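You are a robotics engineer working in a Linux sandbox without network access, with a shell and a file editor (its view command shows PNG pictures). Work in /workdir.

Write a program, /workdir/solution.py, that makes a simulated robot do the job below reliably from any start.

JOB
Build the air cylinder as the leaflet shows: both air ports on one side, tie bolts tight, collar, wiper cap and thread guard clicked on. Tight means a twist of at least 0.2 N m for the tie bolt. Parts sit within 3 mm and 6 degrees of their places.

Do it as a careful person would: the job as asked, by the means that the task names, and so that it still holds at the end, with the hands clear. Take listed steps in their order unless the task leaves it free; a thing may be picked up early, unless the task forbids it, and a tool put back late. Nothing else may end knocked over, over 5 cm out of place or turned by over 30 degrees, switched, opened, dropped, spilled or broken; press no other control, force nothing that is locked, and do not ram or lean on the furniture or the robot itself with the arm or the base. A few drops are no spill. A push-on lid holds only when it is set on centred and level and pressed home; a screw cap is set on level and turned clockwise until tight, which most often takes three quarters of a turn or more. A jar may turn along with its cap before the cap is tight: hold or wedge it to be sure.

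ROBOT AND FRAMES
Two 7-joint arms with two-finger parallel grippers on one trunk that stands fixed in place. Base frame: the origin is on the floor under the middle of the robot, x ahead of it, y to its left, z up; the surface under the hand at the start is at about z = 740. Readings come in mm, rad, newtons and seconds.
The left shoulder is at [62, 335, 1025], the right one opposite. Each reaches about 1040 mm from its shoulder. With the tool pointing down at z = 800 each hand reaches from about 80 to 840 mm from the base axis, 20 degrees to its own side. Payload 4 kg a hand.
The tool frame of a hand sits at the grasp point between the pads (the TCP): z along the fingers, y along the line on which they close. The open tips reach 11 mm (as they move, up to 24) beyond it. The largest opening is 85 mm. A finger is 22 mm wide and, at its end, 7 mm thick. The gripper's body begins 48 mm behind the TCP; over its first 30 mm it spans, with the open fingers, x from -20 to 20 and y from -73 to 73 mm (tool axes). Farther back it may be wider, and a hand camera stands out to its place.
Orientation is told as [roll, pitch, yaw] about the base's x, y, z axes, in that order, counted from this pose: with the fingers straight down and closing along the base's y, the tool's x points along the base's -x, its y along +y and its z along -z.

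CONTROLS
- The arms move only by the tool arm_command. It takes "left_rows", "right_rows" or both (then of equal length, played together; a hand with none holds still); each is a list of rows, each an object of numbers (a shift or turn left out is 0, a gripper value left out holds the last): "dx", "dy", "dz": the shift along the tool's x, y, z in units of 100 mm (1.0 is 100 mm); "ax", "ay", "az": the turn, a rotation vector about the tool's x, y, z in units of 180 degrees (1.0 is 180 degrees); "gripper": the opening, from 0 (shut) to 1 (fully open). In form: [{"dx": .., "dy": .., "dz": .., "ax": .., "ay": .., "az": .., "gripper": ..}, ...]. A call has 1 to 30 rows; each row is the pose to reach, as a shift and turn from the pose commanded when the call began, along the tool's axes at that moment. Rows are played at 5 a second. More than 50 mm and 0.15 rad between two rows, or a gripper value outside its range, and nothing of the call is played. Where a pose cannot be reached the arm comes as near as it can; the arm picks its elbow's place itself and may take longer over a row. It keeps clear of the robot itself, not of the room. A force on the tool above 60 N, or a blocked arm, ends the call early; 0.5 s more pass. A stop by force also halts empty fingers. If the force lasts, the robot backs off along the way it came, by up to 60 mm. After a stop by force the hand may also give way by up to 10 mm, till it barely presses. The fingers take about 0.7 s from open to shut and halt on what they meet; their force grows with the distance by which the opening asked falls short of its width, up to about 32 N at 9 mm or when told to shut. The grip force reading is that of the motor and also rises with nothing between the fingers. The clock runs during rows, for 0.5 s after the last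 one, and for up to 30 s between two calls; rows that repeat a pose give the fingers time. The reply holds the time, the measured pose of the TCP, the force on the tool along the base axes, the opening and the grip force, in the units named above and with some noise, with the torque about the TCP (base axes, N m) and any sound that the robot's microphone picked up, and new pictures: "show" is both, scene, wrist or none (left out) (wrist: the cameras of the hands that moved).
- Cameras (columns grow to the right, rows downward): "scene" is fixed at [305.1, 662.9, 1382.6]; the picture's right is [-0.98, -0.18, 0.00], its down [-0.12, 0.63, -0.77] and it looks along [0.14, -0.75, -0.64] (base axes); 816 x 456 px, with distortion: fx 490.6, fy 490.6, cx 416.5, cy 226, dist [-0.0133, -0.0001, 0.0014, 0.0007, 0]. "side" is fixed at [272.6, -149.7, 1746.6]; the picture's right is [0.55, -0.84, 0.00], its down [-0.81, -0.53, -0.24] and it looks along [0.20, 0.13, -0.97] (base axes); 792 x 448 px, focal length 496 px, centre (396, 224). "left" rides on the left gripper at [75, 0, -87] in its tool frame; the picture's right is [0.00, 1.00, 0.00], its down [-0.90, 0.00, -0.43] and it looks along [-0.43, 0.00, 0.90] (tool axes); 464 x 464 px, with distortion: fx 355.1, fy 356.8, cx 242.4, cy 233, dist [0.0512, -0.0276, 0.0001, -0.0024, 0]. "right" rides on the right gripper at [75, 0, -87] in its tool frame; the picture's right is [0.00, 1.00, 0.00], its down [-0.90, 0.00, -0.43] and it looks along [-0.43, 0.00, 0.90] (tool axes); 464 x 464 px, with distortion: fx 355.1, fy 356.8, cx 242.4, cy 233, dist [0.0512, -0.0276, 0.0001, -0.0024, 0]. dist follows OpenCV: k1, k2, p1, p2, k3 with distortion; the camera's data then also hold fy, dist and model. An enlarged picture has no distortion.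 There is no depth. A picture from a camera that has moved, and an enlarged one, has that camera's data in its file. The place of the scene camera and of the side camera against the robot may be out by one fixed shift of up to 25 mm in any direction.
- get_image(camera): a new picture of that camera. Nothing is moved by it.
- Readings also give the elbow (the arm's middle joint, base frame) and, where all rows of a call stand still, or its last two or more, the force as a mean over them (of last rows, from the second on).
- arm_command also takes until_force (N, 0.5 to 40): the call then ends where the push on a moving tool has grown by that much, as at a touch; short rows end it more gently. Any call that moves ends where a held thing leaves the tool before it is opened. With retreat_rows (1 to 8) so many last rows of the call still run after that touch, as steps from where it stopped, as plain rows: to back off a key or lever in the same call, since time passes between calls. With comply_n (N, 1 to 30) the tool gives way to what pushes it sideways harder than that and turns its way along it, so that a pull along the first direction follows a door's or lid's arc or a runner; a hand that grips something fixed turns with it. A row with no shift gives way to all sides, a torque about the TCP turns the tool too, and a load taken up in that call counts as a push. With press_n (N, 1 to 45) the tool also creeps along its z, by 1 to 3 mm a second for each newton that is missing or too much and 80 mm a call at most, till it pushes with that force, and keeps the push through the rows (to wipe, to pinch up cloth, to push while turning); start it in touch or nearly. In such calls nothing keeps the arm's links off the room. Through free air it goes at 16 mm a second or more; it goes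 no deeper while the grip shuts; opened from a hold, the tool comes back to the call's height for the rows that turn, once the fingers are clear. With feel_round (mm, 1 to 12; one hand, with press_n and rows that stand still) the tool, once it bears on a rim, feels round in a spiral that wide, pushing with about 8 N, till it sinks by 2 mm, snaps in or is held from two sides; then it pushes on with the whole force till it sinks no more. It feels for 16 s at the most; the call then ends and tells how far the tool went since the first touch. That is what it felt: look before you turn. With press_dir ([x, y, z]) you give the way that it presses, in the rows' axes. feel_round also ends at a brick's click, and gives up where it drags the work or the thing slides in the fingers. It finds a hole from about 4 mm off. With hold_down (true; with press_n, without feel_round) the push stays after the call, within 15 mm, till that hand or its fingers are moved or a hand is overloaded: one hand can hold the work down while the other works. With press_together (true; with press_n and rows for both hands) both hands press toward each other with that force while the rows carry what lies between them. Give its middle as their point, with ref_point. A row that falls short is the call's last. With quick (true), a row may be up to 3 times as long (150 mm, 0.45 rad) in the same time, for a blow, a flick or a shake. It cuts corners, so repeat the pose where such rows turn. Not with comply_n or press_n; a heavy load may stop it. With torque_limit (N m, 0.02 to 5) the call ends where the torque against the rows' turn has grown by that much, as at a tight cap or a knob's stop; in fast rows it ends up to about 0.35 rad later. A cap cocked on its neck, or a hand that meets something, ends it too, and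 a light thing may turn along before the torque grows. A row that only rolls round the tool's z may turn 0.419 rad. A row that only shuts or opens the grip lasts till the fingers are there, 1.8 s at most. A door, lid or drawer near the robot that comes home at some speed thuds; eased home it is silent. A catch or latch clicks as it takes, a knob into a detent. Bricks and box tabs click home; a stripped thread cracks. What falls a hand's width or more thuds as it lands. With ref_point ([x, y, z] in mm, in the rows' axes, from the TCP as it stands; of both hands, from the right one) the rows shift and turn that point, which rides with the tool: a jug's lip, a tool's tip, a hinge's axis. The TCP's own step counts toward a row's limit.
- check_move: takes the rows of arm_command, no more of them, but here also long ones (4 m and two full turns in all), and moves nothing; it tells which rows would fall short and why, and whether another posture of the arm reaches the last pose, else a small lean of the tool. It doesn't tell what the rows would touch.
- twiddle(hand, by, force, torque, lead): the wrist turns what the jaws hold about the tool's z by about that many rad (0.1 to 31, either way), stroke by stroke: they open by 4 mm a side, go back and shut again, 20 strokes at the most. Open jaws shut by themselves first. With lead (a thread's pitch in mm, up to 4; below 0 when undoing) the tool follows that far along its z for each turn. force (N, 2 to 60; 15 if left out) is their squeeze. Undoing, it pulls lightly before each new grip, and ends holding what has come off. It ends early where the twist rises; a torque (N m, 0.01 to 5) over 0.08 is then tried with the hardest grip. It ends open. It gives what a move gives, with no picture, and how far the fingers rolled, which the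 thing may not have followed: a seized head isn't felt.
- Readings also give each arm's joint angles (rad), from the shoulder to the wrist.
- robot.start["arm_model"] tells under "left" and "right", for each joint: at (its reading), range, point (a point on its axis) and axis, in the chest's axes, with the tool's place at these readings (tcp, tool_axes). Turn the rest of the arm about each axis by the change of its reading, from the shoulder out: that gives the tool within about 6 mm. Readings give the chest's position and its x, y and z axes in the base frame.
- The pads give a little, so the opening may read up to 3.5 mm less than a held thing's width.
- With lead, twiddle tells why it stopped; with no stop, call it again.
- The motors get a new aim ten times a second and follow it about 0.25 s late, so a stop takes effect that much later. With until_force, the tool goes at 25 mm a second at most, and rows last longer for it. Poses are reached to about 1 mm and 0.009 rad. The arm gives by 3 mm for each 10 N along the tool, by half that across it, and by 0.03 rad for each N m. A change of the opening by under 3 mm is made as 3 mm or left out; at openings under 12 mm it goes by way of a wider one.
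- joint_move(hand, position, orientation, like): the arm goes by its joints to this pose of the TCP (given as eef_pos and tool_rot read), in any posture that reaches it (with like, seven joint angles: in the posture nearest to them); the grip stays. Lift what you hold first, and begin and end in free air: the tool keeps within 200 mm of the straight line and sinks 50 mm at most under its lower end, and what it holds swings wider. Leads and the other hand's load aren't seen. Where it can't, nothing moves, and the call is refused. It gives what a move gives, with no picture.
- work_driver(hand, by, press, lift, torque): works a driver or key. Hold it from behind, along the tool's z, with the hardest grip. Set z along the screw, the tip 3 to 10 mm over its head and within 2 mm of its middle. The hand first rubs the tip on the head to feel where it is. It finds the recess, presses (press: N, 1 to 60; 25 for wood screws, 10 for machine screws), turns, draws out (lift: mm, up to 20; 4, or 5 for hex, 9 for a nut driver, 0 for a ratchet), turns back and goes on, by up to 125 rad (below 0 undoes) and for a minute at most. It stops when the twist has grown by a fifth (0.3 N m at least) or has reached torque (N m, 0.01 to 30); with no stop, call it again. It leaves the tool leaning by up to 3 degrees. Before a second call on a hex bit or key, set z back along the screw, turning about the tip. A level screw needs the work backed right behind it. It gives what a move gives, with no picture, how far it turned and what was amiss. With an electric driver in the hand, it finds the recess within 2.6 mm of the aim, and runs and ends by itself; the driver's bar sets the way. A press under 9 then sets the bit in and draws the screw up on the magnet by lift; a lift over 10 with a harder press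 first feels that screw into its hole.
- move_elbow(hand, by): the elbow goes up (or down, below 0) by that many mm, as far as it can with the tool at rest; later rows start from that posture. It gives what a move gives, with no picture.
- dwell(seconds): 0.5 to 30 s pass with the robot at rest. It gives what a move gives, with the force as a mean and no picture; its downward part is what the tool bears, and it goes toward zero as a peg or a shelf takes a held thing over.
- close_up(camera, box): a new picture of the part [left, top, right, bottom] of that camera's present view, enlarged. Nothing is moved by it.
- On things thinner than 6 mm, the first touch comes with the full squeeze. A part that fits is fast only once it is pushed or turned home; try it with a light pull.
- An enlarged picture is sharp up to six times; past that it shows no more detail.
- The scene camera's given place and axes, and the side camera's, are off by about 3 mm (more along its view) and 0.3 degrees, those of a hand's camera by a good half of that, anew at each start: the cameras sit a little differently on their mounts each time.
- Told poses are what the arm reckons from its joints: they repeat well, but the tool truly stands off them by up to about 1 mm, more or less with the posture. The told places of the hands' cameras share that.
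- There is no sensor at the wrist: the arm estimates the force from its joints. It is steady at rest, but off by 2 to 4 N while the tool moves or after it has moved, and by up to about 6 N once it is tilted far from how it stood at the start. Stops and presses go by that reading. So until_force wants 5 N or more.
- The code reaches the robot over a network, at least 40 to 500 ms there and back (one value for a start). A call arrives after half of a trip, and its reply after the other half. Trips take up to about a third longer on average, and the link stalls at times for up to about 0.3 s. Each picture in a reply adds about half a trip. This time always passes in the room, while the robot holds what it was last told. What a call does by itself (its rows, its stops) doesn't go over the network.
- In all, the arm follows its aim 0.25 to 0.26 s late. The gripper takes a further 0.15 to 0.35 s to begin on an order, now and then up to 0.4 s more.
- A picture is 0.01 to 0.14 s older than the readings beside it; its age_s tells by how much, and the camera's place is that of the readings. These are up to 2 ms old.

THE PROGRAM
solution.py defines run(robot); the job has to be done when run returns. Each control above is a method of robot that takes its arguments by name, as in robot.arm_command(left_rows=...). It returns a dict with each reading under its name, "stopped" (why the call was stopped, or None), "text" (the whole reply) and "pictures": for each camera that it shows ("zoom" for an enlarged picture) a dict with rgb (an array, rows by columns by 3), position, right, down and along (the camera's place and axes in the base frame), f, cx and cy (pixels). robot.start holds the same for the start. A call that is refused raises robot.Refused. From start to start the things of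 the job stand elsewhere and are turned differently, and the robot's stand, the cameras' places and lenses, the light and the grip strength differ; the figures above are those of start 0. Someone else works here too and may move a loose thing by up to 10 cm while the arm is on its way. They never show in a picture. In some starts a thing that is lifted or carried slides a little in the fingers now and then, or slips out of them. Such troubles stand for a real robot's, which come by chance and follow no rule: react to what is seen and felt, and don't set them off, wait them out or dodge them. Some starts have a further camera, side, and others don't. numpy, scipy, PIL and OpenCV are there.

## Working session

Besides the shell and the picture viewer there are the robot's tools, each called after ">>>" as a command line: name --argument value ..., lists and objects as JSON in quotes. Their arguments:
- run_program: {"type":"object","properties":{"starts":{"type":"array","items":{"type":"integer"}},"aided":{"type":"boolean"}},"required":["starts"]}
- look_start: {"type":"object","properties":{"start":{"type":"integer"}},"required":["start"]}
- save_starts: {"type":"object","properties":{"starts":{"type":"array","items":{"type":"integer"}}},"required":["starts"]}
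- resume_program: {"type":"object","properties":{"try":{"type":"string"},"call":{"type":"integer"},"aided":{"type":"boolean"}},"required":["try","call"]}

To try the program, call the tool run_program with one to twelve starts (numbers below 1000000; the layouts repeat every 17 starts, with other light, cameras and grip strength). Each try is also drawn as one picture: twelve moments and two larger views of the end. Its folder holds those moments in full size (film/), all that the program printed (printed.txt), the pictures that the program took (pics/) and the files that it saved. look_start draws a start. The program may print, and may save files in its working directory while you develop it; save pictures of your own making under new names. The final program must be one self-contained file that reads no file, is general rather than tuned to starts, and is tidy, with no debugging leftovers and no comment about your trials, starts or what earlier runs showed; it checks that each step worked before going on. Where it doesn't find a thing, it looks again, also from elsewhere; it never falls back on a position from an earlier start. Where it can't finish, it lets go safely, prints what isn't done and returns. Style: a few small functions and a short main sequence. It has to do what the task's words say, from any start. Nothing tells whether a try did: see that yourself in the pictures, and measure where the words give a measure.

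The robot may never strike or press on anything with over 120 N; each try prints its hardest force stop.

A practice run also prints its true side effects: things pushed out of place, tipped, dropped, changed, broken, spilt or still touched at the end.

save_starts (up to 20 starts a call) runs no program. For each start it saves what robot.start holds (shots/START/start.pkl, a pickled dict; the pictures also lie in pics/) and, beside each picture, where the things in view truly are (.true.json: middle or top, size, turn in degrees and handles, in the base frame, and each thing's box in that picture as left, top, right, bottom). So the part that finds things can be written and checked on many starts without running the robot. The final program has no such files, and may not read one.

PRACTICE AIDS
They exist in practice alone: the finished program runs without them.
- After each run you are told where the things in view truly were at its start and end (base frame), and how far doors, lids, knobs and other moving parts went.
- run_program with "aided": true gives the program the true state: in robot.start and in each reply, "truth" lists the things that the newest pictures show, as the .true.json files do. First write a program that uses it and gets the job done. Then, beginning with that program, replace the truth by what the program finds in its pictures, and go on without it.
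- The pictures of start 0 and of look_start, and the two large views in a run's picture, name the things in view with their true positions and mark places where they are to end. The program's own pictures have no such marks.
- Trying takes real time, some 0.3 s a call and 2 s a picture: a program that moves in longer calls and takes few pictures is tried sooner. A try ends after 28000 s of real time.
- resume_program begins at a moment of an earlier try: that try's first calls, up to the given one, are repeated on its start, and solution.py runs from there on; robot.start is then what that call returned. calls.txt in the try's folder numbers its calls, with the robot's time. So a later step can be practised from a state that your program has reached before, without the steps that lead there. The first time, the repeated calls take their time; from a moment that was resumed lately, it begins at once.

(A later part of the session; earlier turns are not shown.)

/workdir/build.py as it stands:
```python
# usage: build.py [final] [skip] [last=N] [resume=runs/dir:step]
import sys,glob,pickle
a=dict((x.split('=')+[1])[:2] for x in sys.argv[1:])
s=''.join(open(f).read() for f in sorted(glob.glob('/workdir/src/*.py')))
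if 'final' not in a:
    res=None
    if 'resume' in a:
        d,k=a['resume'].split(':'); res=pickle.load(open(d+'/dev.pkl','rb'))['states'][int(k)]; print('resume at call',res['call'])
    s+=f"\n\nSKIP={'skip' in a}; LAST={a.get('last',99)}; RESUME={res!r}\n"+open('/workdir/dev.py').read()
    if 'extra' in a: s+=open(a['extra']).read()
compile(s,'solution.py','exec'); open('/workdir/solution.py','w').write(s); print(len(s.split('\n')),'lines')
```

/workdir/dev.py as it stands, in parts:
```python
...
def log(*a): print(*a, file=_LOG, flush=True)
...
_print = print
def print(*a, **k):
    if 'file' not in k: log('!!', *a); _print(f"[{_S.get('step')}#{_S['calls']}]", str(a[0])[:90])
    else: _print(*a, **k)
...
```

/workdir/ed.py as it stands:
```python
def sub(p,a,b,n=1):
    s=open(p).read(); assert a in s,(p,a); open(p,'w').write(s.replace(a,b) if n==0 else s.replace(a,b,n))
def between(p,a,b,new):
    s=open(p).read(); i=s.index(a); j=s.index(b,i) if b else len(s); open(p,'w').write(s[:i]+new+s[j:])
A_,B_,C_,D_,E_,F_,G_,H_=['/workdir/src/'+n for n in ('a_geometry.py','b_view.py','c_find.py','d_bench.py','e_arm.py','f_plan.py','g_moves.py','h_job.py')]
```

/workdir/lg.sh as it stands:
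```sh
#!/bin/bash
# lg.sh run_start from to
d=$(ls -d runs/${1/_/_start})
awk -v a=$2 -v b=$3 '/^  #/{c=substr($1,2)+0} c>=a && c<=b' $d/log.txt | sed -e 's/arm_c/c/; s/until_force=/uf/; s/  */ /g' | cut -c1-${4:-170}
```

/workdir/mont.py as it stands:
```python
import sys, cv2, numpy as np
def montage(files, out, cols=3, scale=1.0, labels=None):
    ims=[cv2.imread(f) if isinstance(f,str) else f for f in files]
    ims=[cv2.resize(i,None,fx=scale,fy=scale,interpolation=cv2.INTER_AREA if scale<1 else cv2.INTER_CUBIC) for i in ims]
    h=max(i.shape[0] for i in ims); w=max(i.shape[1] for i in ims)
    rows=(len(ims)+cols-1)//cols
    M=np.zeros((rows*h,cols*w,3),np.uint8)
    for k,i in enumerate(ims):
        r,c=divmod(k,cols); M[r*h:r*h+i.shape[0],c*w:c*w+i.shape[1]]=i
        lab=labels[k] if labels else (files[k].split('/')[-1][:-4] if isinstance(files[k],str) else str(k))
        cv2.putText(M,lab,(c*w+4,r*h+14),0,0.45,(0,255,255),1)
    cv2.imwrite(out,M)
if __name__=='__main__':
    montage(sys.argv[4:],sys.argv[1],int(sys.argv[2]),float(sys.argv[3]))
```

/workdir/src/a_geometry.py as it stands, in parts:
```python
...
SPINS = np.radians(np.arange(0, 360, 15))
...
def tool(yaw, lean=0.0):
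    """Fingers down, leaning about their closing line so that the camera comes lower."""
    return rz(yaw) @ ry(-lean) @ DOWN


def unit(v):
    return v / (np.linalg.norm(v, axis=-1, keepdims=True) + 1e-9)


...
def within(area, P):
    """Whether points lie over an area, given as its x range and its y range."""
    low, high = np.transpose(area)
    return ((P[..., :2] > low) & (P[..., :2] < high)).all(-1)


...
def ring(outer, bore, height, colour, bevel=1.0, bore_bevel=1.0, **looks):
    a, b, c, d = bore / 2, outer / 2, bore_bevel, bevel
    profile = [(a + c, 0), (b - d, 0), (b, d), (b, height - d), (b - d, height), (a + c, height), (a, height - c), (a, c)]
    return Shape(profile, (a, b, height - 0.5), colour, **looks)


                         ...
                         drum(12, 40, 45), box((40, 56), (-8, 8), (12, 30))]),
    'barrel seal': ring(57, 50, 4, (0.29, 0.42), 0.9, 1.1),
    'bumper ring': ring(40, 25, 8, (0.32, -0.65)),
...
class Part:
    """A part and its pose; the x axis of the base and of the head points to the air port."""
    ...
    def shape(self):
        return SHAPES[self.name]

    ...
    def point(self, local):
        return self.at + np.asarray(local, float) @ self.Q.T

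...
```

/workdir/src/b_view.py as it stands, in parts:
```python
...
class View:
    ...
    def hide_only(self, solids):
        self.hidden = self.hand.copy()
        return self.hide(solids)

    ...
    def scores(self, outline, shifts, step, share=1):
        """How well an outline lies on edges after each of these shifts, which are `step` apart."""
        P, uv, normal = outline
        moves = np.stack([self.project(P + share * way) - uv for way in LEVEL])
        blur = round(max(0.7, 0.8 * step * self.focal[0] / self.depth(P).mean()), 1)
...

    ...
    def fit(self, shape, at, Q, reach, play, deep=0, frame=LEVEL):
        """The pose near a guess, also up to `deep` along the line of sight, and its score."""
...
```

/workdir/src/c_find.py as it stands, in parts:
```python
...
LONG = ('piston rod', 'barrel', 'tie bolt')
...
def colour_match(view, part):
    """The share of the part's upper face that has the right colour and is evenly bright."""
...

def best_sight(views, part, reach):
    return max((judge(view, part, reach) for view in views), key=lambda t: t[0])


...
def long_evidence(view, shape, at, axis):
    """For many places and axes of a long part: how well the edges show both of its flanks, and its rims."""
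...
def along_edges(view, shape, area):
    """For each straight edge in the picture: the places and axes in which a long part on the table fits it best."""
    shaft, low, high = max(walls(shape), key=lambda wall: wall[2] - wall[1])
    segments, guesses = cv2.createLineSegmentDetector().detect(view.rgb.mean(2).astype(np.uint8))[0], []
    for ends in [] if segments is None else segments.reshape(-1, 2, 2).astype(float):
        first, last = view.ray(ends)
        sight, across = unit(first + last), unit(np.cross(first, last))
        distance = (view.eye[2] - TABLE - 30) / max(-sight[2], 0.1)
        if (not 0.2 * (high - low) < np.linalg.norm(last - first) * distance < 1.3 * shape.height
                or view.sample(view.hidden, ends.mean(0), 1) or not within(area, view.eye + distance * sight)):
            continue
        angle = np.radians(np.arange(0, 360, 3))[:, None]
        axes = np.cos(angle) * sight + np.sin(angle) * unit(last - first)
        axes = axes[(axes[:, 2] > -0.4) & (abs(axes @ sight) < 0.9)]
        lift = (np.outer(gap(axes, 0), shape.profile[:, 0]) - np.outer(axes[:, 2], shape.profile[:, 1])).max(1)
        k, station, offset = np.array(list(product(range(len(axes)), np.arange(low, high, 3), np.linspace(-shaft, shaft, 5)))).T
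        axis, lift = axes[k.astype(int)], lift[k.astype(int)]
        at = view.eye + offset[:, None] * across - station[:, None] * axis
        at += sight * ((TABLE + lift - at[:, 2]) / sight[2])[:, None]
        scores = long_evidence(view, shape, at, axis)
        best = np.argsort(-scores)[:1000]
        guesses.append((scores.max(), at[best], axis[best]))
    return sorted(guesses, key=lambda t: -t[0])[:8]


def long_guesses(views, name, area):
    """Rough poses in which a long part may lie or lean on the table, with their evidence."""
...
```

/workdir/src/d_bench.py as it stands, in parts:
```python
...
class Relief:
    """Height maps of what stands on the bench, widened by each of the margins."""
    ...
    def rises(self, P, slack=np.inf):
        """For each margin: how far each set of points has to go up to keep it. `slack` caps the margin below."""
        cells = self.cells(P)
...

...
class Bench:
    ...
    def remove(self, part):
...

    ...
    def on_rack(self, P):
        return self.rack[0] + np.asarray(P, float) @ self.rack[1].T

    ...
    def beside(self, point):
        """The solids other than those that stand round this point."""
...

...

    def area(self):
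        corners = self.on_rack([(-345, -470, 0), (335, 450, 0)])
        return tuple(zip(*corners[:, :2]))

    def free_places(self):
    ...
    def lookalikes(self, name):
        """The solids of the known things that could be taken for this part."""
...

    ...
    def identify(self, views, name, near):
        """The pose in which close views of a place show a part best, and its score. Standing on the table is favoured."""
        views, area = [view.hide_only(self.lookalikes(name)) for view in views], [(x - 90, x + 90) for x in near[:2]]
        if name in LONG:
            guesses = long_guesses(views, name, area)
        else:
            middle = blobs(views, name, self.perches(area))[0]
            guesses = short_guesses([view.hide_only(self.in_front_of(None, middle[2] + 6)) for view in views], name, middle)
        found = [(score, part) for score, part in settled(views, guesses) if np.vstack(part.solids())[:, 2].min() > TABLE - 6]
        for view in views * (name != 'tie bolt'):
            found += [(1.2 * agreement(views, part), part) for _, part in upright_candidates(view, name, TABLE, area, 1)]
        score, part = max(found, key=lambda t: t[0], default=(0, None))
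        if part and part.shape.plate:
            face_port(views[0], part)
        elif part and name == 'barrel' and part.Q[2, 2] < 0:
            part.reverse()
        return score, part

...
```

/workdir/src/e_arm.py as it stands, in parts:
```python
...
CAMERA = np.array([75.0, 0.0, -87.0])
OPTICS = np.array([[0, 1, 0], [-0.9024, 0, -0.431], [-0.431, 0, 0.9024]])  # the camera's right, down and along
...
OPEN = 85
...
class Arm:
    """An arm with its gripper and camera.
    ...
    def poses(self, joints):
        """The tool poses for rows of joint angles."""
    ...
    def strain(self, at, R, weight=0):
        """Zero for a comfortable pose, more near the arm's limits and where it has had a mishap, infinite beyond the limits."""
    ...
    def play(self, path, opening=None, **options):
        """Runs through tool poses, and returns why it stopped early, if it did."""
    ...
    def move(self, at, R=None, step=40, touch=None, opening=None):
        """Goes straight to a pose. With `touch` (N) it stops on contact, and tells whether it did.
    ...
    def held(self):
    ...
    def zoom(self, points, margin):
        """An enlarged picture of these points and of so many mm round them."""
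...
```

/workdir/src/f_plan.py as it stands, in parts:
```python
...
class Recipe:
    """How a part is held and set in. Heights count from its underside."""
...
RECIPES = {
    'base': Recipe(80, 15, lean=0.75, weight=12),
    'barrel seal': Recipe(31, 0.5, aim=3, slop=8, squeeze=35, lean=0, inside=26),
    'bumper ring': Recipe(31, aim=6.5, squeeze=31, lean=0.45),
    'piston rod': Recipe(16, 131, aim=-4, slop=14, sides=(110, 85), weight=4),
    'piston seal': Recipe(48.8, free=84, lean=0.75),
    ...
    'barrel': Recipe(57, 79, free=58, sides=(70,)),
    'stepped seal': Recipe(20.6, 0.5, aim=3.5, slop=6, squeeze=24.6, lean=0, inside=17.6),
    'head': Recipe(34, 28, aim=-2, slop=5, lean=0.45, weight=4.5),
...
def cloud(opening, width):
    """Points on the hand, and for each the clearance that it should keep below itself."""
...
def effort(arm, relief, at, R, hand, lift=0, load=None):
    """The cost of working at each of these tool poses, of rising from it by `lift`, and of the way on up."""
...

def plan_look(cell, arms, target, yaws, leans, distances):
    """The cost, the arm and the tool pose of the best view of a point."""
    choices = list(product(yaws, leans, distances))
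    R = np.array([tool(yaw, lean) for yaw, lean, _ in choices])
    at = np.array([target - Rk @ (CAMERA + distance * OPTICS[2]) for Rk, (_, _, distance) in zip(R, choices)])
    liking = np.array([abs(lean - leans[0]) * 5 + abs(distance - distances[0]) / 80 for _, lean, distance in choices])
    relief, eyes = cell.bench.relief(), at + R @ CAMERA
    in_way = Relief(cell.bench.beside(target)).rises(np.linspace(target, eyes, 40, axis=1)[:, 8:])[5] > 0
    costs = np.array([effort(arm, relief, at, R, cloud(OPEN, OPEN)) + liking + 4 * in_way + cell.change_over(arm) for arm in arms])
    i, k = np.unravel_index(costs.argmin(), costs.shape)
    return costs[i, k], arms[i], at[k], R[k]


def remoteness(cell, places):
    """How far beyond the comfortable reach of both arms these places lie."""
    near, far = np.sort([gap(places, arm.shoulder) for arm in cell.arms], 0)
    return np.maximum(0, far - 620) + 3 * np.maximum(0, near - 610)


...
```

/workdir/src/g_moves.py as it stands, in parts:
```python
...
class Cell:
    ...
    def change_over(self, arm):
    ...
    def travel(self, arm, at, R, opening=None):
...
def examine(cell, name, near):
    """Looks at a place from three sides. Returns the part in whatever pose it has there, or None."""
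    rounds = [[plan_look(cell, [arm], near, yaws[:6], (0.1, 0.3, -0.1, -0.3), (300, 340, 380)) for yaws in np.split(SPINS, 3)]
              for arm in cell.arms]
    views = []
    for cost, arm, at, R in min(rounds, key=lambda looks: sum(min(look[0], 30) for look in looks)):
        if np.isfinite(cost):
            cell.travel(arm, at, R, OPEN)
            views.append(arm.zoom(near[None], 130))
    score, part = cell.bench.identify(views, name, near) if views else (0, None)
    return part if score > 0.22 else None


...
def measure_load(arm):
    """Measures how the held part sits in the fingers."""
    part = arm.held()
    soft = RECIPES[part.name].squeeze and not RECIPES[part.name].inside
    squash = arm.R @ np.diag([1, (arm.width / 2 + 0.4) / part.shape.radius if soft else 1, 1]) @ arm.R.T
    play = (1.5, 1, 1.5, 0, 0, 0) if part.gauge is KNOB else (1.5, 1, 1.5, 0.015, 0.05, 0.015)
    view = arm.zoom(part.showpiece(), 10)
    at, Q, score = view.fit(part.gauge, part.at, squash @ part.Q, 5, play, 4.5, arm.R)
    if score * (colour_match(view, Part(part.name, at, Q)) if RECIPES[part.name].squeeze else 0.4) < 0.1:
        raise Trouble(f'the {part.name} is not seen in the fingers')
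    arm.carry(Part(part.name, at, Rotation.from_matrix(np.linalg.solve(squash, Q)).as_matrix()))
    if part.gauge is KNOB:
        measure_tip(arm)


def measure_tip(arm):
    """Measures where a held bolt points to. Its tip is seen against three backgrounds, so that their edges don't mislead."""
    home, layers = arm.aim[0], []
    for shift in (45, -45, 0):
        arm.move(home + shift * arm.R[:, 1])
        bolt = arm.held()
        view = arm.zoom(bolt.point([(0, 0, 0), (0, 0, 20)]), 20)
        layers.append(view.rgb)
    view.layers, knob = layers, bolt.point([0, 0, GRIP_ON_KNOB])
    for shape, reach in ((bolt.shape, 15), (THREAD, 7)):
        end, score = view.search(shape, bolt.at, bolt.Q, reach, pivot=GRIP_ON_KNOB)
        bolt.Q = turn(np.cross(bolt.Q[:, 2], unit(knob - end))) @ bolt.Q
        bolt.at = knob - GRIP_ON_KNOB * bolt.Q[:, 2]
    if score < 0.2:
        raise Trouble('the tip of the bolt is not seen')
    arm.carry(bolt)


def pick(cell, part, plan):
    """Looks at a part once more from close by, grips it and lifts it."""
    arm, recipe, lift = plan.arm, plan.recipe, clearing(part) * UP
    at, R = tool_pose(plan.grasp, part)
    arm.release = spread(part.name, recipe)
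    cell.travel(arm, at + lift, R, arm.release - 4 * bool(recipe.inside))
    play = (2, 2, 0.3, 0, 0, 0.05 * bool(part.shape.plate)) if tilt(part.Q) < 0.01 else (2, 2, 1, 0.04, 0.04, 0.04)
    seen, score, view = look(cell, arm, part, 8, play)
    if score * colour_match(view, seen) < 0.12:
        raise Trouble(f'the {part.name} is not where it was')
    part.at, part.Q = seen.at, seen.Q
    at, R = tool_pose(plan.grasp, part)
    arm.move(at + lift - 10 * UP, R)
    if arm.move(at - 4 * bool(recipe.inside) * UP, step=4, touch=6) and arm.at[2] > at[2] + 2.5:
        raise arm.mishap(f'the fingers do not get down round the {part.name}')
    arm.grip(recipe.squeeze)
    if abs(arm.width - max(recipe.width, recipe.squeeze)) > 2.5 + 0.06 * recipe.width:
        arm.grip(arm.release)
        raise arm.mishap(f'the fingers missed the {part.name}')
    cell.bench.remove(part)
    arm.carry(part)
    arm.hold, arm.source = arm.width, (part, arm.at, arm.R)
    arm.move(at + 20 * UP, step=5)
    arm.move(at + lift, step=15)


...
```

```bash
cd /workdir && python3 - <<'E'
from ed import *
sub(G_,"arm.release - 4 * bool(recipe.inside))","arm.release)")
sub(F_,"'stepped seal': Recipe(20.6, 0.5, aim=3.5,","'stepped seal': Recipe(20.6, 2.3, aim=3.5,")
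E
./lg.sh 039_81 94 104 130; ./lg.sh 039_83 274 281 130;  ./lg.sh 039_83 396 407 130; ./lg.sh 039_84 309 315 130; ./lg.sh 039_82 159 164 130; python3 sf.py 039_84:96 039_81:104 039_83:407 039_83:277 039_84:311 039_82:162
```

```text
 #94 c r t275.4 n5 uf12 p[560.5, -108.4, 815.0] F[0.7, 1.2, 1.1] w54.5
 #95 close_up right
 fit bumper ring [ 556.98 -107.86 739.68] moved [-3.41 0.19 -0.32] rot [ 0. 0. -0.] score 0.64 col 0.23 vis 1.00
 #96 c r t277.3 n2 p[556.8, -107.3, 804.6] F[-0.3, 0.2, 0.1] w54.5
 #97 c r t280.5 n12 uf6 p[557.3, -107.7, 764.6] F[1.2, -0.3, 1.4] w54.5
 #98 c r t282.7 n4 p[557.4, -107.7, 764.8] F[1.2, -0.4, 1.3] w31.3
 #99 c r t284.7 n6 p[557.0, -108.0, 784.6] F[1.4, 0.7, -0.7] w31.3
 #100 c r t286.3 n4 p[557.4, -108.4, 815.1] F[1.1, 1.2, -0.6] w31.3
>> put goal [536.68 20.09 780. ] entry 785
 #101 c r t288.3 n6 p[556.7, -108.0, 985.7] F[1.0, 0.6, 0.3] w31.3
 #102 joint r t296.7 n0 p[536.7, 19.8, 985.3] F[2.6, 0.8, -0.2] w31.3
 #103 c r t304.2 n6 uf12 p[536.7, 19.9, 822.2] F[-0.4, 1.9, 1.2] w31.3
>> measure_load 
 #104 close_up right
 fit bumper ring [534.24 19.54 788.1 ] moved [-2.56 -0.69 -8.97] rot [ -4. 17.2 -140. ] score 0.28 col 0.06 vis 0.98
!! Trouble: the bumper ring is not seen in the fingers
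 #274 c l t678.5 n2 uf12 p[721.5, 21.2, 892.3] F[-0.6, -0.4, 1.6] w62.0
 #275 c l t680.8 n2 uf12 p[721.6, 21.5, 853.3] F[-1.6, -0.2, 1.4] w62.0
 #276 c l t683.2 n2 uf12 p[721.4, 21.3, 813.4] F[-0.6, -0.4, 1.2] w62.0
 #277 close_up left
 fit piston disc [723.95 17.75 739.69] moved [-0.22 -2.22 -0.31] rot [-0. -0. -0.] score 0.79 col 1.00 vis 1.00
 #278 c l t684.3 n2 p[721.0, 19.2, 803.8] F[-0.5, -0.7, 0.9] w62.0
 #279 c l t687.3 n12 uf6 p[720.8, 19.3, 763.4] F[-0.9, -0.6, 1.0] w62.0
 #280 c l t689.5 n4 p[722.4, 19.8, 766.5] F[-0.9, -0.6, 4.9] w0.0
 #281 c l t691.5 n4 p[721.0, 19.1, 763.8] F[-1.1, -0.1, 1.2] w62.4
!! Trouble: the fingers missed the piston disc
>> survey 
 #396 joint l t977.1 n0 p[555.4, 234.0, 970.2] F[-0.2, -0.5, 0.2] w85.2
 #397 c l t981.1 n4 uf12 p[555.5, 233.7, 889.4] F[-0.1, -0.6, 0.6] w71.2
 #398 close_up left
 fit barrel [556.13 233.14 739.25] moved [ 0.98 -0.6 -0.75] rot [-0. 0. -0.] score 0.69 col 0.98 vis 1.00
 #399 c l t982.3 n2 p[556.1, 233.4, 878.3] F[-0.8, -0.9, 0.9] w71.2
 #400 c l t985.3 n12 uf6 p[556.2, 233.5, 838.3] F[-1.3, -0.8, 0.7] w71.2
 #401 c l t987.3 n4 p[556.4, 233.5, 838.4] F[-0.9, -0.8, 0.6] w56.0
 #402 c l t989.0 n6 p[556.0, 233.5, 857.9] F[-0.3, -1.4, -1.1] w56.0
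 #403 c l t990.4 n4 p[556.1, 233.4, 888.3] F[1.3, -1.1, -0.8] w56.0
>> put goal [558.64 29.66 778. ] entry 940
 #404 c l t992.2 n6 p[555.8, 233.2, 1059.6] F[-0.5, -0.7, 0.1] w56.0
 #405 joint l t994.1 n0 p[559.1, 29.8, 1058.9] F[0.1, -0.2, 0.6] w56.0
 #406 c l t995.2 n2 uf12 p[559.4, 29.8, 1051.3] F[-1.1, 0.0, -0.1] w56.0
>> measure_load 
 #407 close_up left
 fit barrel [556.32 29.93 949.14] moved [-2.47 0.56 -3.02] rot [ 0.5 0.2 -14.4] score 0.19 col 0.72 vis 0.83
!! Trouble: the barrel is not seen in the fingers
 #309 joint l t817.7 n0 p[550.1, -173.4, 974.9] F[0.8, 1.2, 0.0] w85.2
 #310 c l t824.9 n6 uf12 p[550.8, -173.8, 814.4] F[0.3, 0.9, 0.2] w63.2
 #311 close_up left
 fit guide ring [ 546.2 -178.22 740.43] moved [-1.03 1.42 0.43] rot [-0. -0. -0.] score 0.75 col 0.98 vis 1.00
 #312 c l t826.1 n2 p[549.8, -171.7, 805.1] F[0.1, 0.6, -0.4] w63.2
 #313 c l t829.0 n12 uf6 p[549.3, -172.3, 765.1] F[1.0, 0.9, -0.3] w63.2
 #314 c l t831.4 n4 p[549.8, -172.3, 765.5] F[1.9, 0.4, -0.2] w0.0
 #315 c l t833.5 n4 p[549.5, -172.0, 765.1] F[0.9, 0.0, -2.0] w63.6
!! Trouble: the fingers missed the guide ring
>> survey 
 #159 c r t413.9 n3 p[459.2, 10.3, 973.5] F[0.5, -0.3, -1.2] w84.8
 #160 joint r t422.9 n0 p[489.6, -86.1, 975.5] F[-1.5, 2.7, 3.6] w84.8
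 #161 c r t430.3 n6 uf12 p[489.0, -86.0, 814.1] F[-1.3, 3.6, 5.7] w62.8
 #162 close_up right
 fit piston seal [496.23 -88.08 739.92] moved [ 0.62 1.45 -0.08] rot [ 0. 0. -0.] score 0.53 col 0.98 vis 1.00
 #163 c r t431.9 n2 p[490.2, -84.6, 804.7] F[-1.1, 2.4, 4.2] w62.8
 #164 c r t435.0 n12 uf6 p[490.0, -84.4, 769.5] F[-1.0, 3.3, 5.7] w62.8 STOP stopped in row 11 (right hand): the force on the tool
!! Trouble: the fingers do not get down round the piston seal
>> survey 
6
```

View /workdir/m1.png

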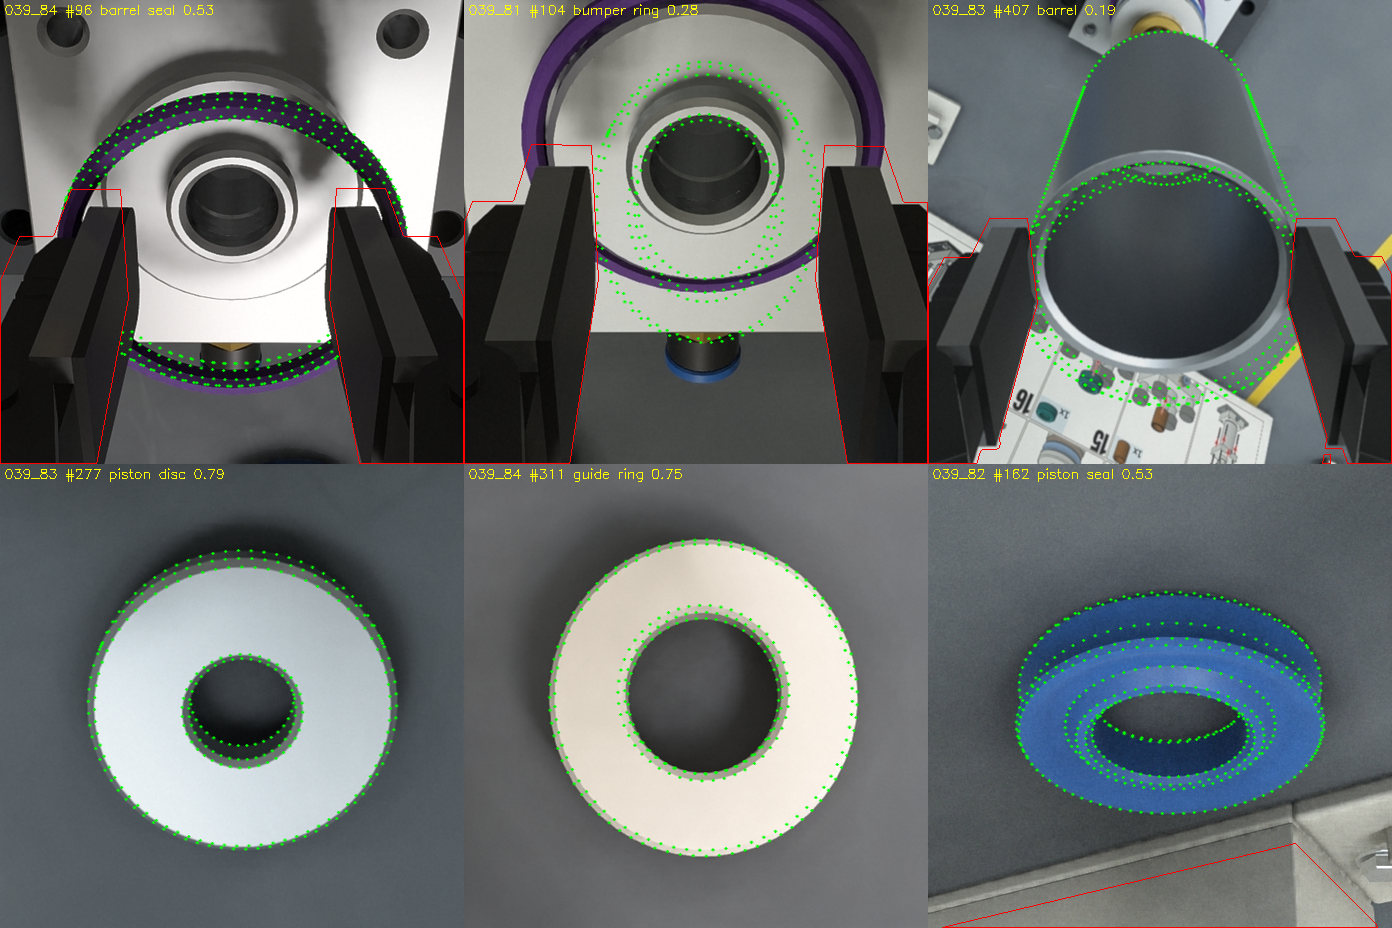

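```bash
cd /workdir && grep -E '^(<<|>>|!!|====)' runs/039_start74/log.txt | awk '/step 4/{exit} 1' | grep -v -E 'measure_load|<< load|inspect|cal' | sed 's/<< survey missing\(.\{30\}\).*\(piston rod [^;]*\).*/survey \1 \2/' | cut -c1-170; grep -E '^(<<|>>|!!|====)' runs/039_start78/log.txt | awk '/step 16/{f=1} /step 17/{exit} f' | grep -v -E 'measure_load|<< load|inspect|cal|survey' | cut -c1-170; ./lg.sh 039_78 560 569 170
```

```text
>> survey 
<< survey missing ['piston rod'] rack [713.  -37.5 740. ] base [ 620. -228.  740.] 0.00; tie bolt [ 714. -110.  746.] 0.00; tie bolt [ 714. -166.  746.] 0.00; tie bolt [ 
<< identify piston rod near [465. 326. 754.] views 3 score 0.11 (array([448.29, 325.13, 756.97]), array([ 0.99, -0.01, -0.11])) 5s
<< identify piston rod near [ 695. -443.  768.] views 1 score 0.24 (array([ 701.36, -582.09,  762.71]), array([-0.02,  0.99, -0.12])) 1s
<< plan_aside base cost 3.0 (array([541. , 100.5, 740. ]), array([0., 0., 1.]), 80) 0s
>> set_aside 
>> pick base [ 619.69 -228.31  740.  ] right cost 3.0 lean 0.15 rise 0
>> put goal [541.  100.5 740. ] entry 740
<< best_plan cost 1.8 0s
>> pick barrel seal [713.06 -35.98 753.7 ] right cost 1.8 lean 0.0 rise 0
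>> put goal [541.56 101.12 774.  ] entry 785
<< best_plan cost 1.1 0s
>> pick bumper ring [492.75 212.25 740.  ] left cost 1.1 lean 0.07 rise 0
>> put goal [541.53 101.15 780.  ] entry 785
<< best_plan cost inf 0s
<< plan_aside piston rod cost inf None 2s
!! Trouble: no arm can bring the piston rod to the cylinder
>> survey 
survey  [] rack [713.  -37.5 740. ] b piston rod [ 703. -669.  773.] 1.69
<< identify piston rod near [ 701. -582.  763.] views 1 score 0.15 (array([ 693.73, -539.08,  769.61]), array([-0.01,  0.99,  0.16])) 1s
<< identify piston rod near [ 695. -453.  765.] views 1 score 0.22 (array([ 703.17, -574.19,  764.87]), array([-0.03,  1.  , -0.02])) 1s
<< best_plan cost inf 0s
<< plan_aside piston rod cost inf None 3s
!! Trouble: no arm can bring the piston rod to the cylinder
>> survey 
survey  [] rack [713.  -37.5 740. ] b piston rod [ 705. -662.  766.] 1.59
<< identify piston rod near [ 703. -574.  765.] views 1 score 0.17 (array([ 693.25, -539.51,  782.33]), array([0.01, 0.92, 0.38])) 1s
<< identify piston rod near [805. 324. 764.] views 3 score 0.07 (array([830.65, 425.94, 758.08]), array([ 0.95, -0.25, -0.16])) 2s
<< identify piston rod near [441. -74. 765.] views 3 score 0.10 (array([343.33, -83.16, 771.4 ]), array([-0.96, -0.14, -0.24])) 2s
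<< identify piston rod near [ 699. -450.  775.] views 1 score 0.21 (array([ 700.52, -581.1 ,  756.84]), array([-0.01,  1.  , -0.06])) 1s
<< best_plan cost inf 0s
<< plan_aside piston rod cost inf None 3s
!! Trouble: no arm can bring the piston rod to the cylinder
>> survey 
survey  [] rack [713.  -37.5 740. ] b piston rod [ 705. -662.  766.] 1.59
<< identify piston rod near [ 703. -574.  765.] views 1 score 0.20 (array([ 695.64, -518.12,  790.18]), array([0.02, 0.88, 0.47])) 1s
<< identify piston rod near [ 697. -440.  810.] views 1 score 0.18 (array([ 709.73, -545.31,  773.53]), array([-0.11,  0.97,  0.19])) 1s
<< identify piston rod near [784. 339. 725.] views 3 score 0.10 (array([827.54, 334.56, 762.54]), array([ 1.  ,  0.05, -0.07])) 3s
<< identify piston rod near [708. 327. 749.] views 3 score 0.13 (array([658.05, 315.85, 776.59]), array([-0.94,  0.13, -0.31])) 4s
<< best_plan cost inf 0s
<< plan_aside piston rod cost inf None 3s
!! Trouble: no arm can bring the piston rod to the cylinder
>> survey 
survey  [] rack [713.  -37.5 740. ] b piston rod [ 705. -662.  766.] 1.59
<< identify piston rod near [ 703. -574.  765.] views 1 score 0.22 (array([ 691.31, -516.76,  764.71]), array([-0.05, -0.98, -0.19])) 1s
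<< identify piston rod near [ 698. -427.  819.] views 2 score 0.33 (array([ 696.89, -439.64,  811.64]), array([ 0.01, -0.63,  0.77])) 2s
<< best_plan cost 2.1 0s
<< plan_aside piston rod cost 2.7 (array([ 469. , -127.5,  740. ]), array([0., 0., 1.]), 16) 1s
>> set_aside 
>> pick piston rod [ 696.13 -383.88  743.56] right cost 2.7 lean 0.39 rise 0
>> put goal [ 469.  -127.5  740. ] entry 740
<< best_plan cost 0.6 0s
>> pick piston rod [ 469.  -127.5  740. ] right cost 0.6 lean 0.0 rise 0
>> put goal [541.47 101.19 764.5 ] entry 788
<< best_plan cost 3.6 0s
>> pick tie bolt [ 716.57 -216.86  745.5 ] right cost 3.6 lean 0.52 rise 0
>> put goal [668.18 -42.63 770.  ] entry 940
>> measure_tip 
!! Trouble: the right hand falls short of its goal
<< best_plan cost 2.8 0s
>> pick tie bolt [ 713.15 -217.99  745.5 ] right cost 2.8 lean 0.45 rise 0
>> put goal [667.9  -42.34 770.  ] entry 940
>> measure_tip 
!! Trouble: the right hand falls short of its goal
<< best_plan cost 4.0 0s
>> pick tie bolt [ 711.96 -219.17  745.5 ] right cost 4.0 lean 1.05 rise 0
>> put goal [667.58 -42.09 770.  ] entry 940
>> measure_tip 
<< tip [662.22 -41.63 951.68] None
 #560 c r t1285.0 n2 uf12 p[667.5, -51.1, 1123.3] F[-0.1, -0.9, 0.6] w24.8
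 #561 c r t1286.0 n2 uf12 p[667.6, -51.3, 1121.2] F[-0.4, -0.4, 1.7] w24.8
>> measure_load 
 #562 close_up right
 fit tie bolt [667.28 -42.38 952.9 ] moved [-0.92 -0.3 0.48] rot [ 0.2 0. 29.9] score 0.52 col 1.00 vis 0.72
>> measure_tip 
 #563 c r t1287.4 n3 p[622.8, -50.9, 1121.6] F[1.4, 0.5, -0.5] w24.8
 #564 close_up right
 #565 c r t1289.5 n4 p[687.4, -51.3, 1120.9] F[0.0, -0.9, -0.6] w24.8
 TEXT ['right hand out of reach, approached as far as the arm can: row 3 (row 3: joint 4 at its end (1 is at the shoulder); short by 25.0 mm and 0.0 rad)']
 #566 c r t1290.8 n2 p[689.2, -51.9, 1120.2] F[-0.5, -1.7, 0.1] w24.8
 TEXT ['right hand out of reach, approached as far as the arm can: row 1 (row 1: joint 4 at its end (1 is at the shoulder); short by 23.0 mm and 0.0 rad)']
 #567 c r t1291.8 n2 p[691.1, -52.3, 1120.1] F[0.0, -1.0, 0.8] w24.8
 TEXT ['right hand out of reach, approached as far as the arm can: row 1 (row 1: joint 4 at its end (1 is at the shoulder); short by 22.0 mm and 0.017 rad)']
 #568 c r t1292.8 n2 p[693.2, -51.9, 1119.2] F[-0.3, 0.2, 0.6] w24.8
 TEXT ['right hand out of reach, approached as far as the arm can: row 1 (row 1: joint 4 at its end (1 is at the shoulder); short by 20.0 mm and 0.017 rad)']
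 #569 c r t1293.9 n2 p[694.3, -52.4, 1119.3] F[-1.4, -0.2, 0.7] w24.8
 TEXT ['right hand out of reach, approached as far as the arm can: row 1 (row 1: joint 4 at its end (1 is at the shoulder); short by 18.0 mm and 0.017 rad)']
!! Trouble: the right hand falls short of its goal
```

```bash
cd /workdir && python3 - <<'E'
from ed import *
sub(A_,"ring(57, 50, 4, (0.29, 0.42), 0.9, 1.1)","ring(57, 50, 4, (0.29, 0.42), 0.9, 1.1, light=(-1.3, 9))")
sub(G_,"""    at, Q, score = view.fit(part.gauge, part.at, squash @ part.Q, 5, play, 4.5, arm.R)
""","""    at, Q, score = view.fit(part.gauge, part.at, squash @ part.Q, 5, play, 4.5, arm.R)
    if score < 0.35:
        at, Q, score = view.fit(part.gauge, part.at, squash @ part.Q, 7, play, 13.5, arm.R)
""")
sub(G_,"""    home, layers = arm.aim[0], []
    for shift in (45, -45, 0):
        arm.move(home + shift * arm.R[:, 1])
""","""    (home, R), layers = arm.aim, []
    for shift in sorted((45, -45, 80, -80), key=lambda y: arm.strain(home + y * R[:, 1], R) + abs(y) / 50)[:2] + [0]:
        arm.move(home + shift * R[:, 1])
""")
# areas
sub(D_,"""    def area(self):
        corners = self.on_rack([(-345, -470, 0), (335, 450, 0)])
        return tuple(zip(*corners[:, :2]))
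""","""    def area(self, near=np.zeros(3), reach=np.inf):
        \"\"\"The x range and the y range of the work place, or of what lies within reach of a point.\"\"\"
        low, high = self.on_rack([(-345, -465, 0), (335, 450, 0)])
        return tuple(zip(np.maximum(low, near - reach), np.minimum(high, near + reach)))[:2]
""")
sub(D_,"""        views, area = [view.hide_only(self.lookalikes(name)) for view in views], [(x - 90, x + 90) for x in near[:2]]
        if name in LONG:
            guesses = long_guesses(views, name, area)
""","""        views, area = [view.hide_only(self.lookalikes(name)) for view in views], self.area(near, 90)
        if name in LONG:
            guesses = long_guesses(views, name, self.area(near, 170))
""")
sub(C_,"""        scores = long_evidence(view, shape, at, axis)
        best""","""        scores = long_evidence(view, shape, at, axis) - 100 * ~(within(area, at) & within(area, at + shape.height * axis))
        best""")
sub(C_,"""        best = np.argsort(-scores)[:1000]
        guesses.append((scores.max(), at[best], axis[best]))
""","""        best = np.argsort(-scores)[:min(1000, (scores > 0).sum())]
        guesses += [(scores.max(), at[best], axis[best])] * (len(best) > 0)
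""")
between(F_,"def plan_look(","def remoteness",'''def plan_look(cell, arms, target, yaws, leans, distances, unlike=()):
    """The cost, the arm and the tool pose of the best view of a point, preferably from elsewhere than some earlier views."""
    choices = list(product(yaws, leans, distances))
    R = np.array([tool(yaw, lean) for yaw, lean, _ in choices])
    at = np.array([target - Rk @ (CAMERA + distance * OPTICS[2]) for Rk, (_, _, distance) in zip(R, choices)])
    liking = np.array([abs(lean - leans[0]) * 5 + abs(distance - distances[0]) / 80 for _, lean, distance in choices])
    liking += sum(30 * np.exp(9 * (R @ OPTICS[2] @ unit(target - view.eye) - 1)) for view in unlike)
    relief, eyes = cell.bench.relief(), at + R @ CAMERA
    in_way = Relief(cell.bench.beside(target)).rises(np.linspace(target, eyes, 40, axis=1)[:, 8:])[5] > 0
    costs = np.array([effort(arm, relief, at, R, cloud(OPEN, OPEN)) + liking + 4 * in_way + cell.change_over(arm) for arm in arms])
    i, k = np.unravel_index(costs.argmin(), costs.shape)
    return costs[i, k], arms[i], at[k], R[k]


''')
between(G_,"    rounds = [[plan_look","    score, part = cell.bench.identify","""    arms, views = cell.arms, []
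    for _ in range(3):
        cost, arm, at, R = plan_look(cell, arms, near, SPINS, (0.1, 0.3, -0.1, -0.3), (300, 340, 380), views)
        if np.isfinite(cost):
            cell.travel(arm, at, R, OPEN)
            arms, views = [arm], views + [arm.zoom(near[None], 130)]
""")
E
grep -n "plausible\|light=" src/*.py | cut -c1-170; for r in 78:18 82:10 83:14; do awk -v s="step ${r#*:} " '$0~"==== "s{f=1;next} /====/{f=0} f' runs/039_start${r%:*}/log.txt | grep -E '^(<<|>>|!!)' | grep -v -E 'measure_load|<< load|inspect|cal' | cut -c1-130; done
```

```text
src/a_geometry.py:97:    def __init__(self, profile, face, colour, hulls=None, plate=None, light=(-0.5, 9)):
src/a_geometry.py:149:             hulls=[drum(12.7, 133, 160.2)], light=(-9, 0.3))
src/a_geometry.py:158:    'barrel seal': ring(57, 50, 4, (0.29, 0.42), 0.9, 1.1, light=(-1.3, 9)),
src/a_geometry.py:166:    'magnet ring': ring(47, 25, 8, (0.29, -0.16), light=(-0.7, 0.35)),
src/a_geometry.py:176:                      hulls=[drum(3, 0, 133), *KNOB.hulls], light=(-9, -0.1)),
src/c_find.py:20:    plausible = part.gauge.light[0] < light < part.gauge.light[1]
src/c_find.py:21:    return plausible * np.mean(hue_match(seen, part.shape) / (1 + ((seen[:, 2] - light) / 0.55) ** 4))
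<< best_plan cost 4.6 0s
>> pick guide bush [634.79  99.4  740.  ] left cost 4.6 lean 0.0 rise 0
!! Trouble: the guide bush slipped out of the fingers
>> survey 
<< survey missing [] rack [713. -90. 740.] base [638. -13. 740.] 0.00; barrel seal [638. -13. 774.] 0.00; bumper ring [638. -13. 7
<< identify guide bush near [632.  98. 753.] views 3 score 0.77 (array([632.29,  97.88, 753.  ]), array([0., 0., 1.])) 2s
<< best_plan cost 4.3 0s
>> pick guide bush [632.29  97.88 740.  ] left cost 4.3 lean 0.07 rise 0
>> put goal [637.67 -12.97 892.  ] entry 940
<< best_plan cost 1.4 0s
>> pick barrel [347.62 253.86 740.  ] left cost 1.4 lean 0.15 rise 18
!! Trouble: the barrel slipped out of the fingers
>> survey 
<< survey missing [] rack [567.5 -42.  740. ] base [447.  54. 740.] 0.00; barrel seal [447.  54. 774.] 0.00; bumper ring [447.  54
<< identify barrel near [349. 256. 788.] views 3 score 0.81 (array([349.41, 256.  , 788.  ]), array([0., 0., 1.])) 3s
<< best_plan cost 0.8 0s
>> pick barrel [349.41 256.   740.  ] left cost 0.8 lean 0.15 rise 18
>> put goal [446.95  53.9  778.  ] entry 940
<< best_plan cost 3.1 0s
>> pick tie bolt [ 715.77 -219.    745.5 ] right cost 3.1 lean 0.15 rise 0
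>> put goal [588.43  58.42 770.  ] entry 940
!! Trouble: the tie bolt slipped out of the fingers
>> survey 
<< survey missing ['tie bolt'] rack [714.5 -87.  740. ] base [559.  28. 740.] 0.00; barrel seal [559.  28. 774.] 0.00; bumper ring
<< identify tie bolt near [625.  92. 746.] views 3 score 0.43 (array([626.23,  91.34, 748.68]), array([-0.16,  0.99,  0.06])) 2s
<< best_plan cost 13.3 0s
<< plan_aside tie bolt cost 1.7 (array([458.5,  -9. , 752.7]), array([-0., -1.,  0.]), 6) 3s
>> pick tie bolt [638.97  12.42 743.62] left cost 13.3 lean 0.48 rise 0
>> put goal [588.29  59.04 770.  ] entry 940
>> measure_tip 
<< tip [586.4   59.48 952.69] None
```

```bash
cd /workdir && cat > t23.py <<'E'
import glob,re,sys,collections,numpy as np
D=collections.defaultdict(list)
for d in sorted(sum((glob.glob(f'runs/{p}_*') for p in sys.argv[1:]),[])):
    mode=None
    for l in open(d+'/log.txt'):
        if l.startswith('  #'): call=l.split()[0]
        if l.startswith('>> pick'): mode='pick'; name=re.match(r'>> pick ([a-z ]+) \[',l)[1]
        if l.startswith('>> measure_load'): mode='load'
        if l.startswith('>> inspect'): mode=None
        m=re.match(r'    fit ([a-z ]+) \[.*score ([\d.-]+) col ([\d.]+)',l)
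        if m and mode and m[1]==name:
            D[mode,name].append((float(m[2]),float(m[3]),d[5:].replace('start','')+call)); mode=None
for k in sorted(D):
    v=sorted(D[k],key=lambda t:t[0]*(t[1] if k[0]=='pick' or k[1] in('barrel seal','bumper ring','stepped seal') else 1))
    print(k,len(v),' '.join(f'{a:.2f}x{b:.2f}@{c}' for a,b,c in v[:3]),'| med',np.median([t[0] for t in v]),np.median([t[1] for t in v]))
E
python3 t23.py 036 037 039
```

```text
('load', 'barrel') 20 0.19x0.72@039_83#407 0.63x0.91@039_83#486 0.66x0.86@037_56#366 | med 0.745 0.905
('load', 'barrel seal') 20 0.53x0.00@039_84#96 0.61x0.42@037_63#85 0.61x0.44@036_43#76 | med 0.625 0.535
('load', 'base') 4 0.56x0.92@037_61#72 0.66x0.97@037_58#80 0.71x0.86@039_78#72 | med 0.685 0.935
('load', 'bumper ring') 21 0.05x0.04@037_59#114 0.28x0.06@039_81#104 0.62x0.38@037_66#108 | med 0.66 0.7
('load', 'collar') 19 0.55x0.98@039_81#379 0.58x0.97@037_61#332 0.59x0.98@039_78#321 | med 0.68 0.78
('load', 'guide bush') 15 0.49x0.00@037_66#927 0.51x0.66@039_80#584 0.52x0.61@037_63#551 | med 0.65 0.74
('load', 'guide ring') 19 0.54x0.91@037_63#184 0.55x0.96@039_81#257 0.58x0.98@037_58#212 | med 0.62 0.95
('load', 'head') 18 0.58x0.98@039_82#535 0.59x0.97@036_43#414 0.60x0.67@036_45#523 | med 0.64 0.88
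('load', 'magnet ring') 19 0.47x0.00@036_43#237 0.47x0.97@039_82#289 0.48x0.97@037_53#266 | med 0.5 0.93
('load', 'piston disc') 19 0.56x1.00@037_61#303 0.57x1.00@036_45#400 0.59x0.93@037_53#318 | med 0.66 0.99
('load', 'piston rod') 21 0.50x0.87@039_84#268 0.53x0.88@039_84#251 0.54x0.89@037_61#163 | med 0.6 0.87
('load', 'piston seal') 40 0.48x0.80@037_53#291 0.50x0.67@037_53#199 0.52x0.62@039_81#223 | med 0.59 0.62
('load', 'stepped seal') 19 0.02x0.04@037_58#398 0.55x0.72@039_84#556 0.54x0.77@039_82#492 | med 0.56 0.86
('load', 'thread guard') 19 0.17x0.88@037_59#668 0.19x0.98@037_59#856 0.20x0.85@037_59#943 | med 0.5 0.52
('load', 'tie bolt') 77 0.28x0.91@039_78#529 0.39x0.99@039_74#843 0.39x0.98@039_78#462 | med 0.49 0.99
('load', 'wiper cap') 18 0.45x0.00@037_66#981 0.49x0.82@037_63#573 0.50x0.80@039_74#906 | med 0.54 0.7
('pick', 'barrel') 21 0.73x0.61@036_48#330 0.74x0.70@037_59#388 0.73x0.87@039_82#460 | med 0.73 0.98
('pick', 'barrel seal') 20 0.67x0.33@036_43#67 0.59x0.42@039_83#72 0.61x0.41@039_80#72 | med 0.66 0.51
('pick', 'base') 5 0.65x0.98@037_61#63 0.65x0.99@039_78#63 0.66x0.99@037_58#71 | med 0.66 0.99
('pick', 'bumper ring') 21 0.64x0.23@039_81#95 0.80x0.23@036_43#90 0.80x0.27@039_84#181 | med 0.72 0.93
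('pick', 'collar') 19 0.71x0.22@037_59#351 0.71x0.23@037_58#319 0.75x0.27@037_56#316 | med 0.63 0.98
('pick', 'guide bush') 16 0.72x0.35@037_66#918 0.60x0.62@037_63#542 0.62x0.63@039_84#724 | med 0.7 0.865
('pick', 'guide ring') 21 0.70x0.91@039_83#171 0.70x0.92@037_53#221 0.72x0.91@036_43#195 | med 0.73 0.95
('pick', 'head') 18 0.66x1.00@039_82#526 0.67x1.00@036_45#514 0.67x1.00@039_80#423 | med 0.73 0.98
('pick', 'magnet ring') 21 0.48x1.00@037_53#257 0.50x1.00@036_45#234 0.51x1.00@037_63#206 | med 0.56 1.0
('pick', 'piston disc') 20 0.78x0.81@036_45#391 0.71x1.00@037_53#309 0.73x1.00@037_59#328 | med 0.775 1.0
('pick', 'piston rod') 22 0.40x0.86@039_74#409 0.65x0.71@039_84#209 0.53x0.89@039_80#141 | med 0.67 0.845
('pick', 'piston seal') 43 0.30x0.56@037_66#257 0.66x0.43@039_78#165 0.67x0.47@039_84#430 | med 0.57 0.97
('pick', 'stepped seal') 27 0.57x0.99@037_53#394 0.59x0.99@037_58#442 0.61x1.00@037_58#484 | med 0.63 1.0
('pick', 'thread guard') 26 0.09x0.89@037_59#764 0.18x0.97@037_59#659 0.20x0.96@036_45#1011 | med 0.5700000000000001 0.98
('pick', 'tie bolt') 88 0.33x0.71@036_43#735 0.37x1.00@037_66#731 0.39x0.98@037_53#705 | med 0.49 0.99
('pick', 'wiper cap') 18 0.57x0.71@039_74#897 0.60x0.74@039_78#797 0.66x0.70@037_66#972 | med 0.62 0.96
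```

```bash
cd /workdir && python3 - <<'E'
from ed import *
sub(G_,"""    if score * (colour_match(view, Part(part.name, at, Q)) if RECIPES[part.name].squeeze else 0.4) < 0.1:
""","""    if not credible(view, Part(part.name, at, Q), score) and (RECIPES[part.name].squeeze or score < 0.25):
""")
sub(G_,"    if score * colour_match(view, seen) < 0.12:\n","    if not credible(view, seen, score):\n")
sub(C_,"def best_sight(","""def credible(view, part, score):
    \"\"\"Whether a close look bears a part out. Glare or shade may spoil its colour.\"\"\"
    return score * (0.3 + 0.7 * colour_match(view, part)) > 0.14


def best_sight(""")
E
cat > x4.py <<'E'

# experiment: drop some parts on their way
_jump = Arm.jump
def _jump2(self, at, R, joints, splits=2):
    if 'drops' not in _S:
        _S['rng'] = np.random.default_rng(int(abs(self.robot.start['left_eef_pos'] @ np.array([1e3, 1e2, 10]))))
        pool = [1, 2, 3, 4, 5, 6, 7, 8, 9, 10, 11, 12, 13, 15, 18, 19, 20]
        _S['drops'] = set(_S['rng'].choice(pool, NDROP, replace=False).tolist()); log('DROPS', sorted(_S['drops']))
    if self.load and _S['step'] in _S['drops'] and splits == 2:
        _S['drops'].remove(_S['step']); k = float(np.clip(_S['rng'].uniform(-0.2, 1.3), 0, 1))
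        j = self.joints + k * (joints - self.joints); p, Q = (x[0] for x in self.poses(j[None]))
        if k == 1: _jump(self, at, R, joints)
        elif k > 0: _jump(self, p, Q, j)
        load, recipe = self.load, RECIPES[self.load.name]; log('!! DROP', load.name, f'k {k:.2f}', self.held().at); _print('DROP', load.name, round(k, 2), self.held().at.round())
        self.load = None; self.play([self.aim] * 4, self.release - 3 * bool(recipe.inside)); self.play([self.aim] * 4, recipe.squeeze); self.load = load
    return _jump(self, at, R, joints, splits)
Arm.jump = _jump2
NDROP = 5
E
python3 build.py skip extra=x4.py
```

```text
1902 lines
```

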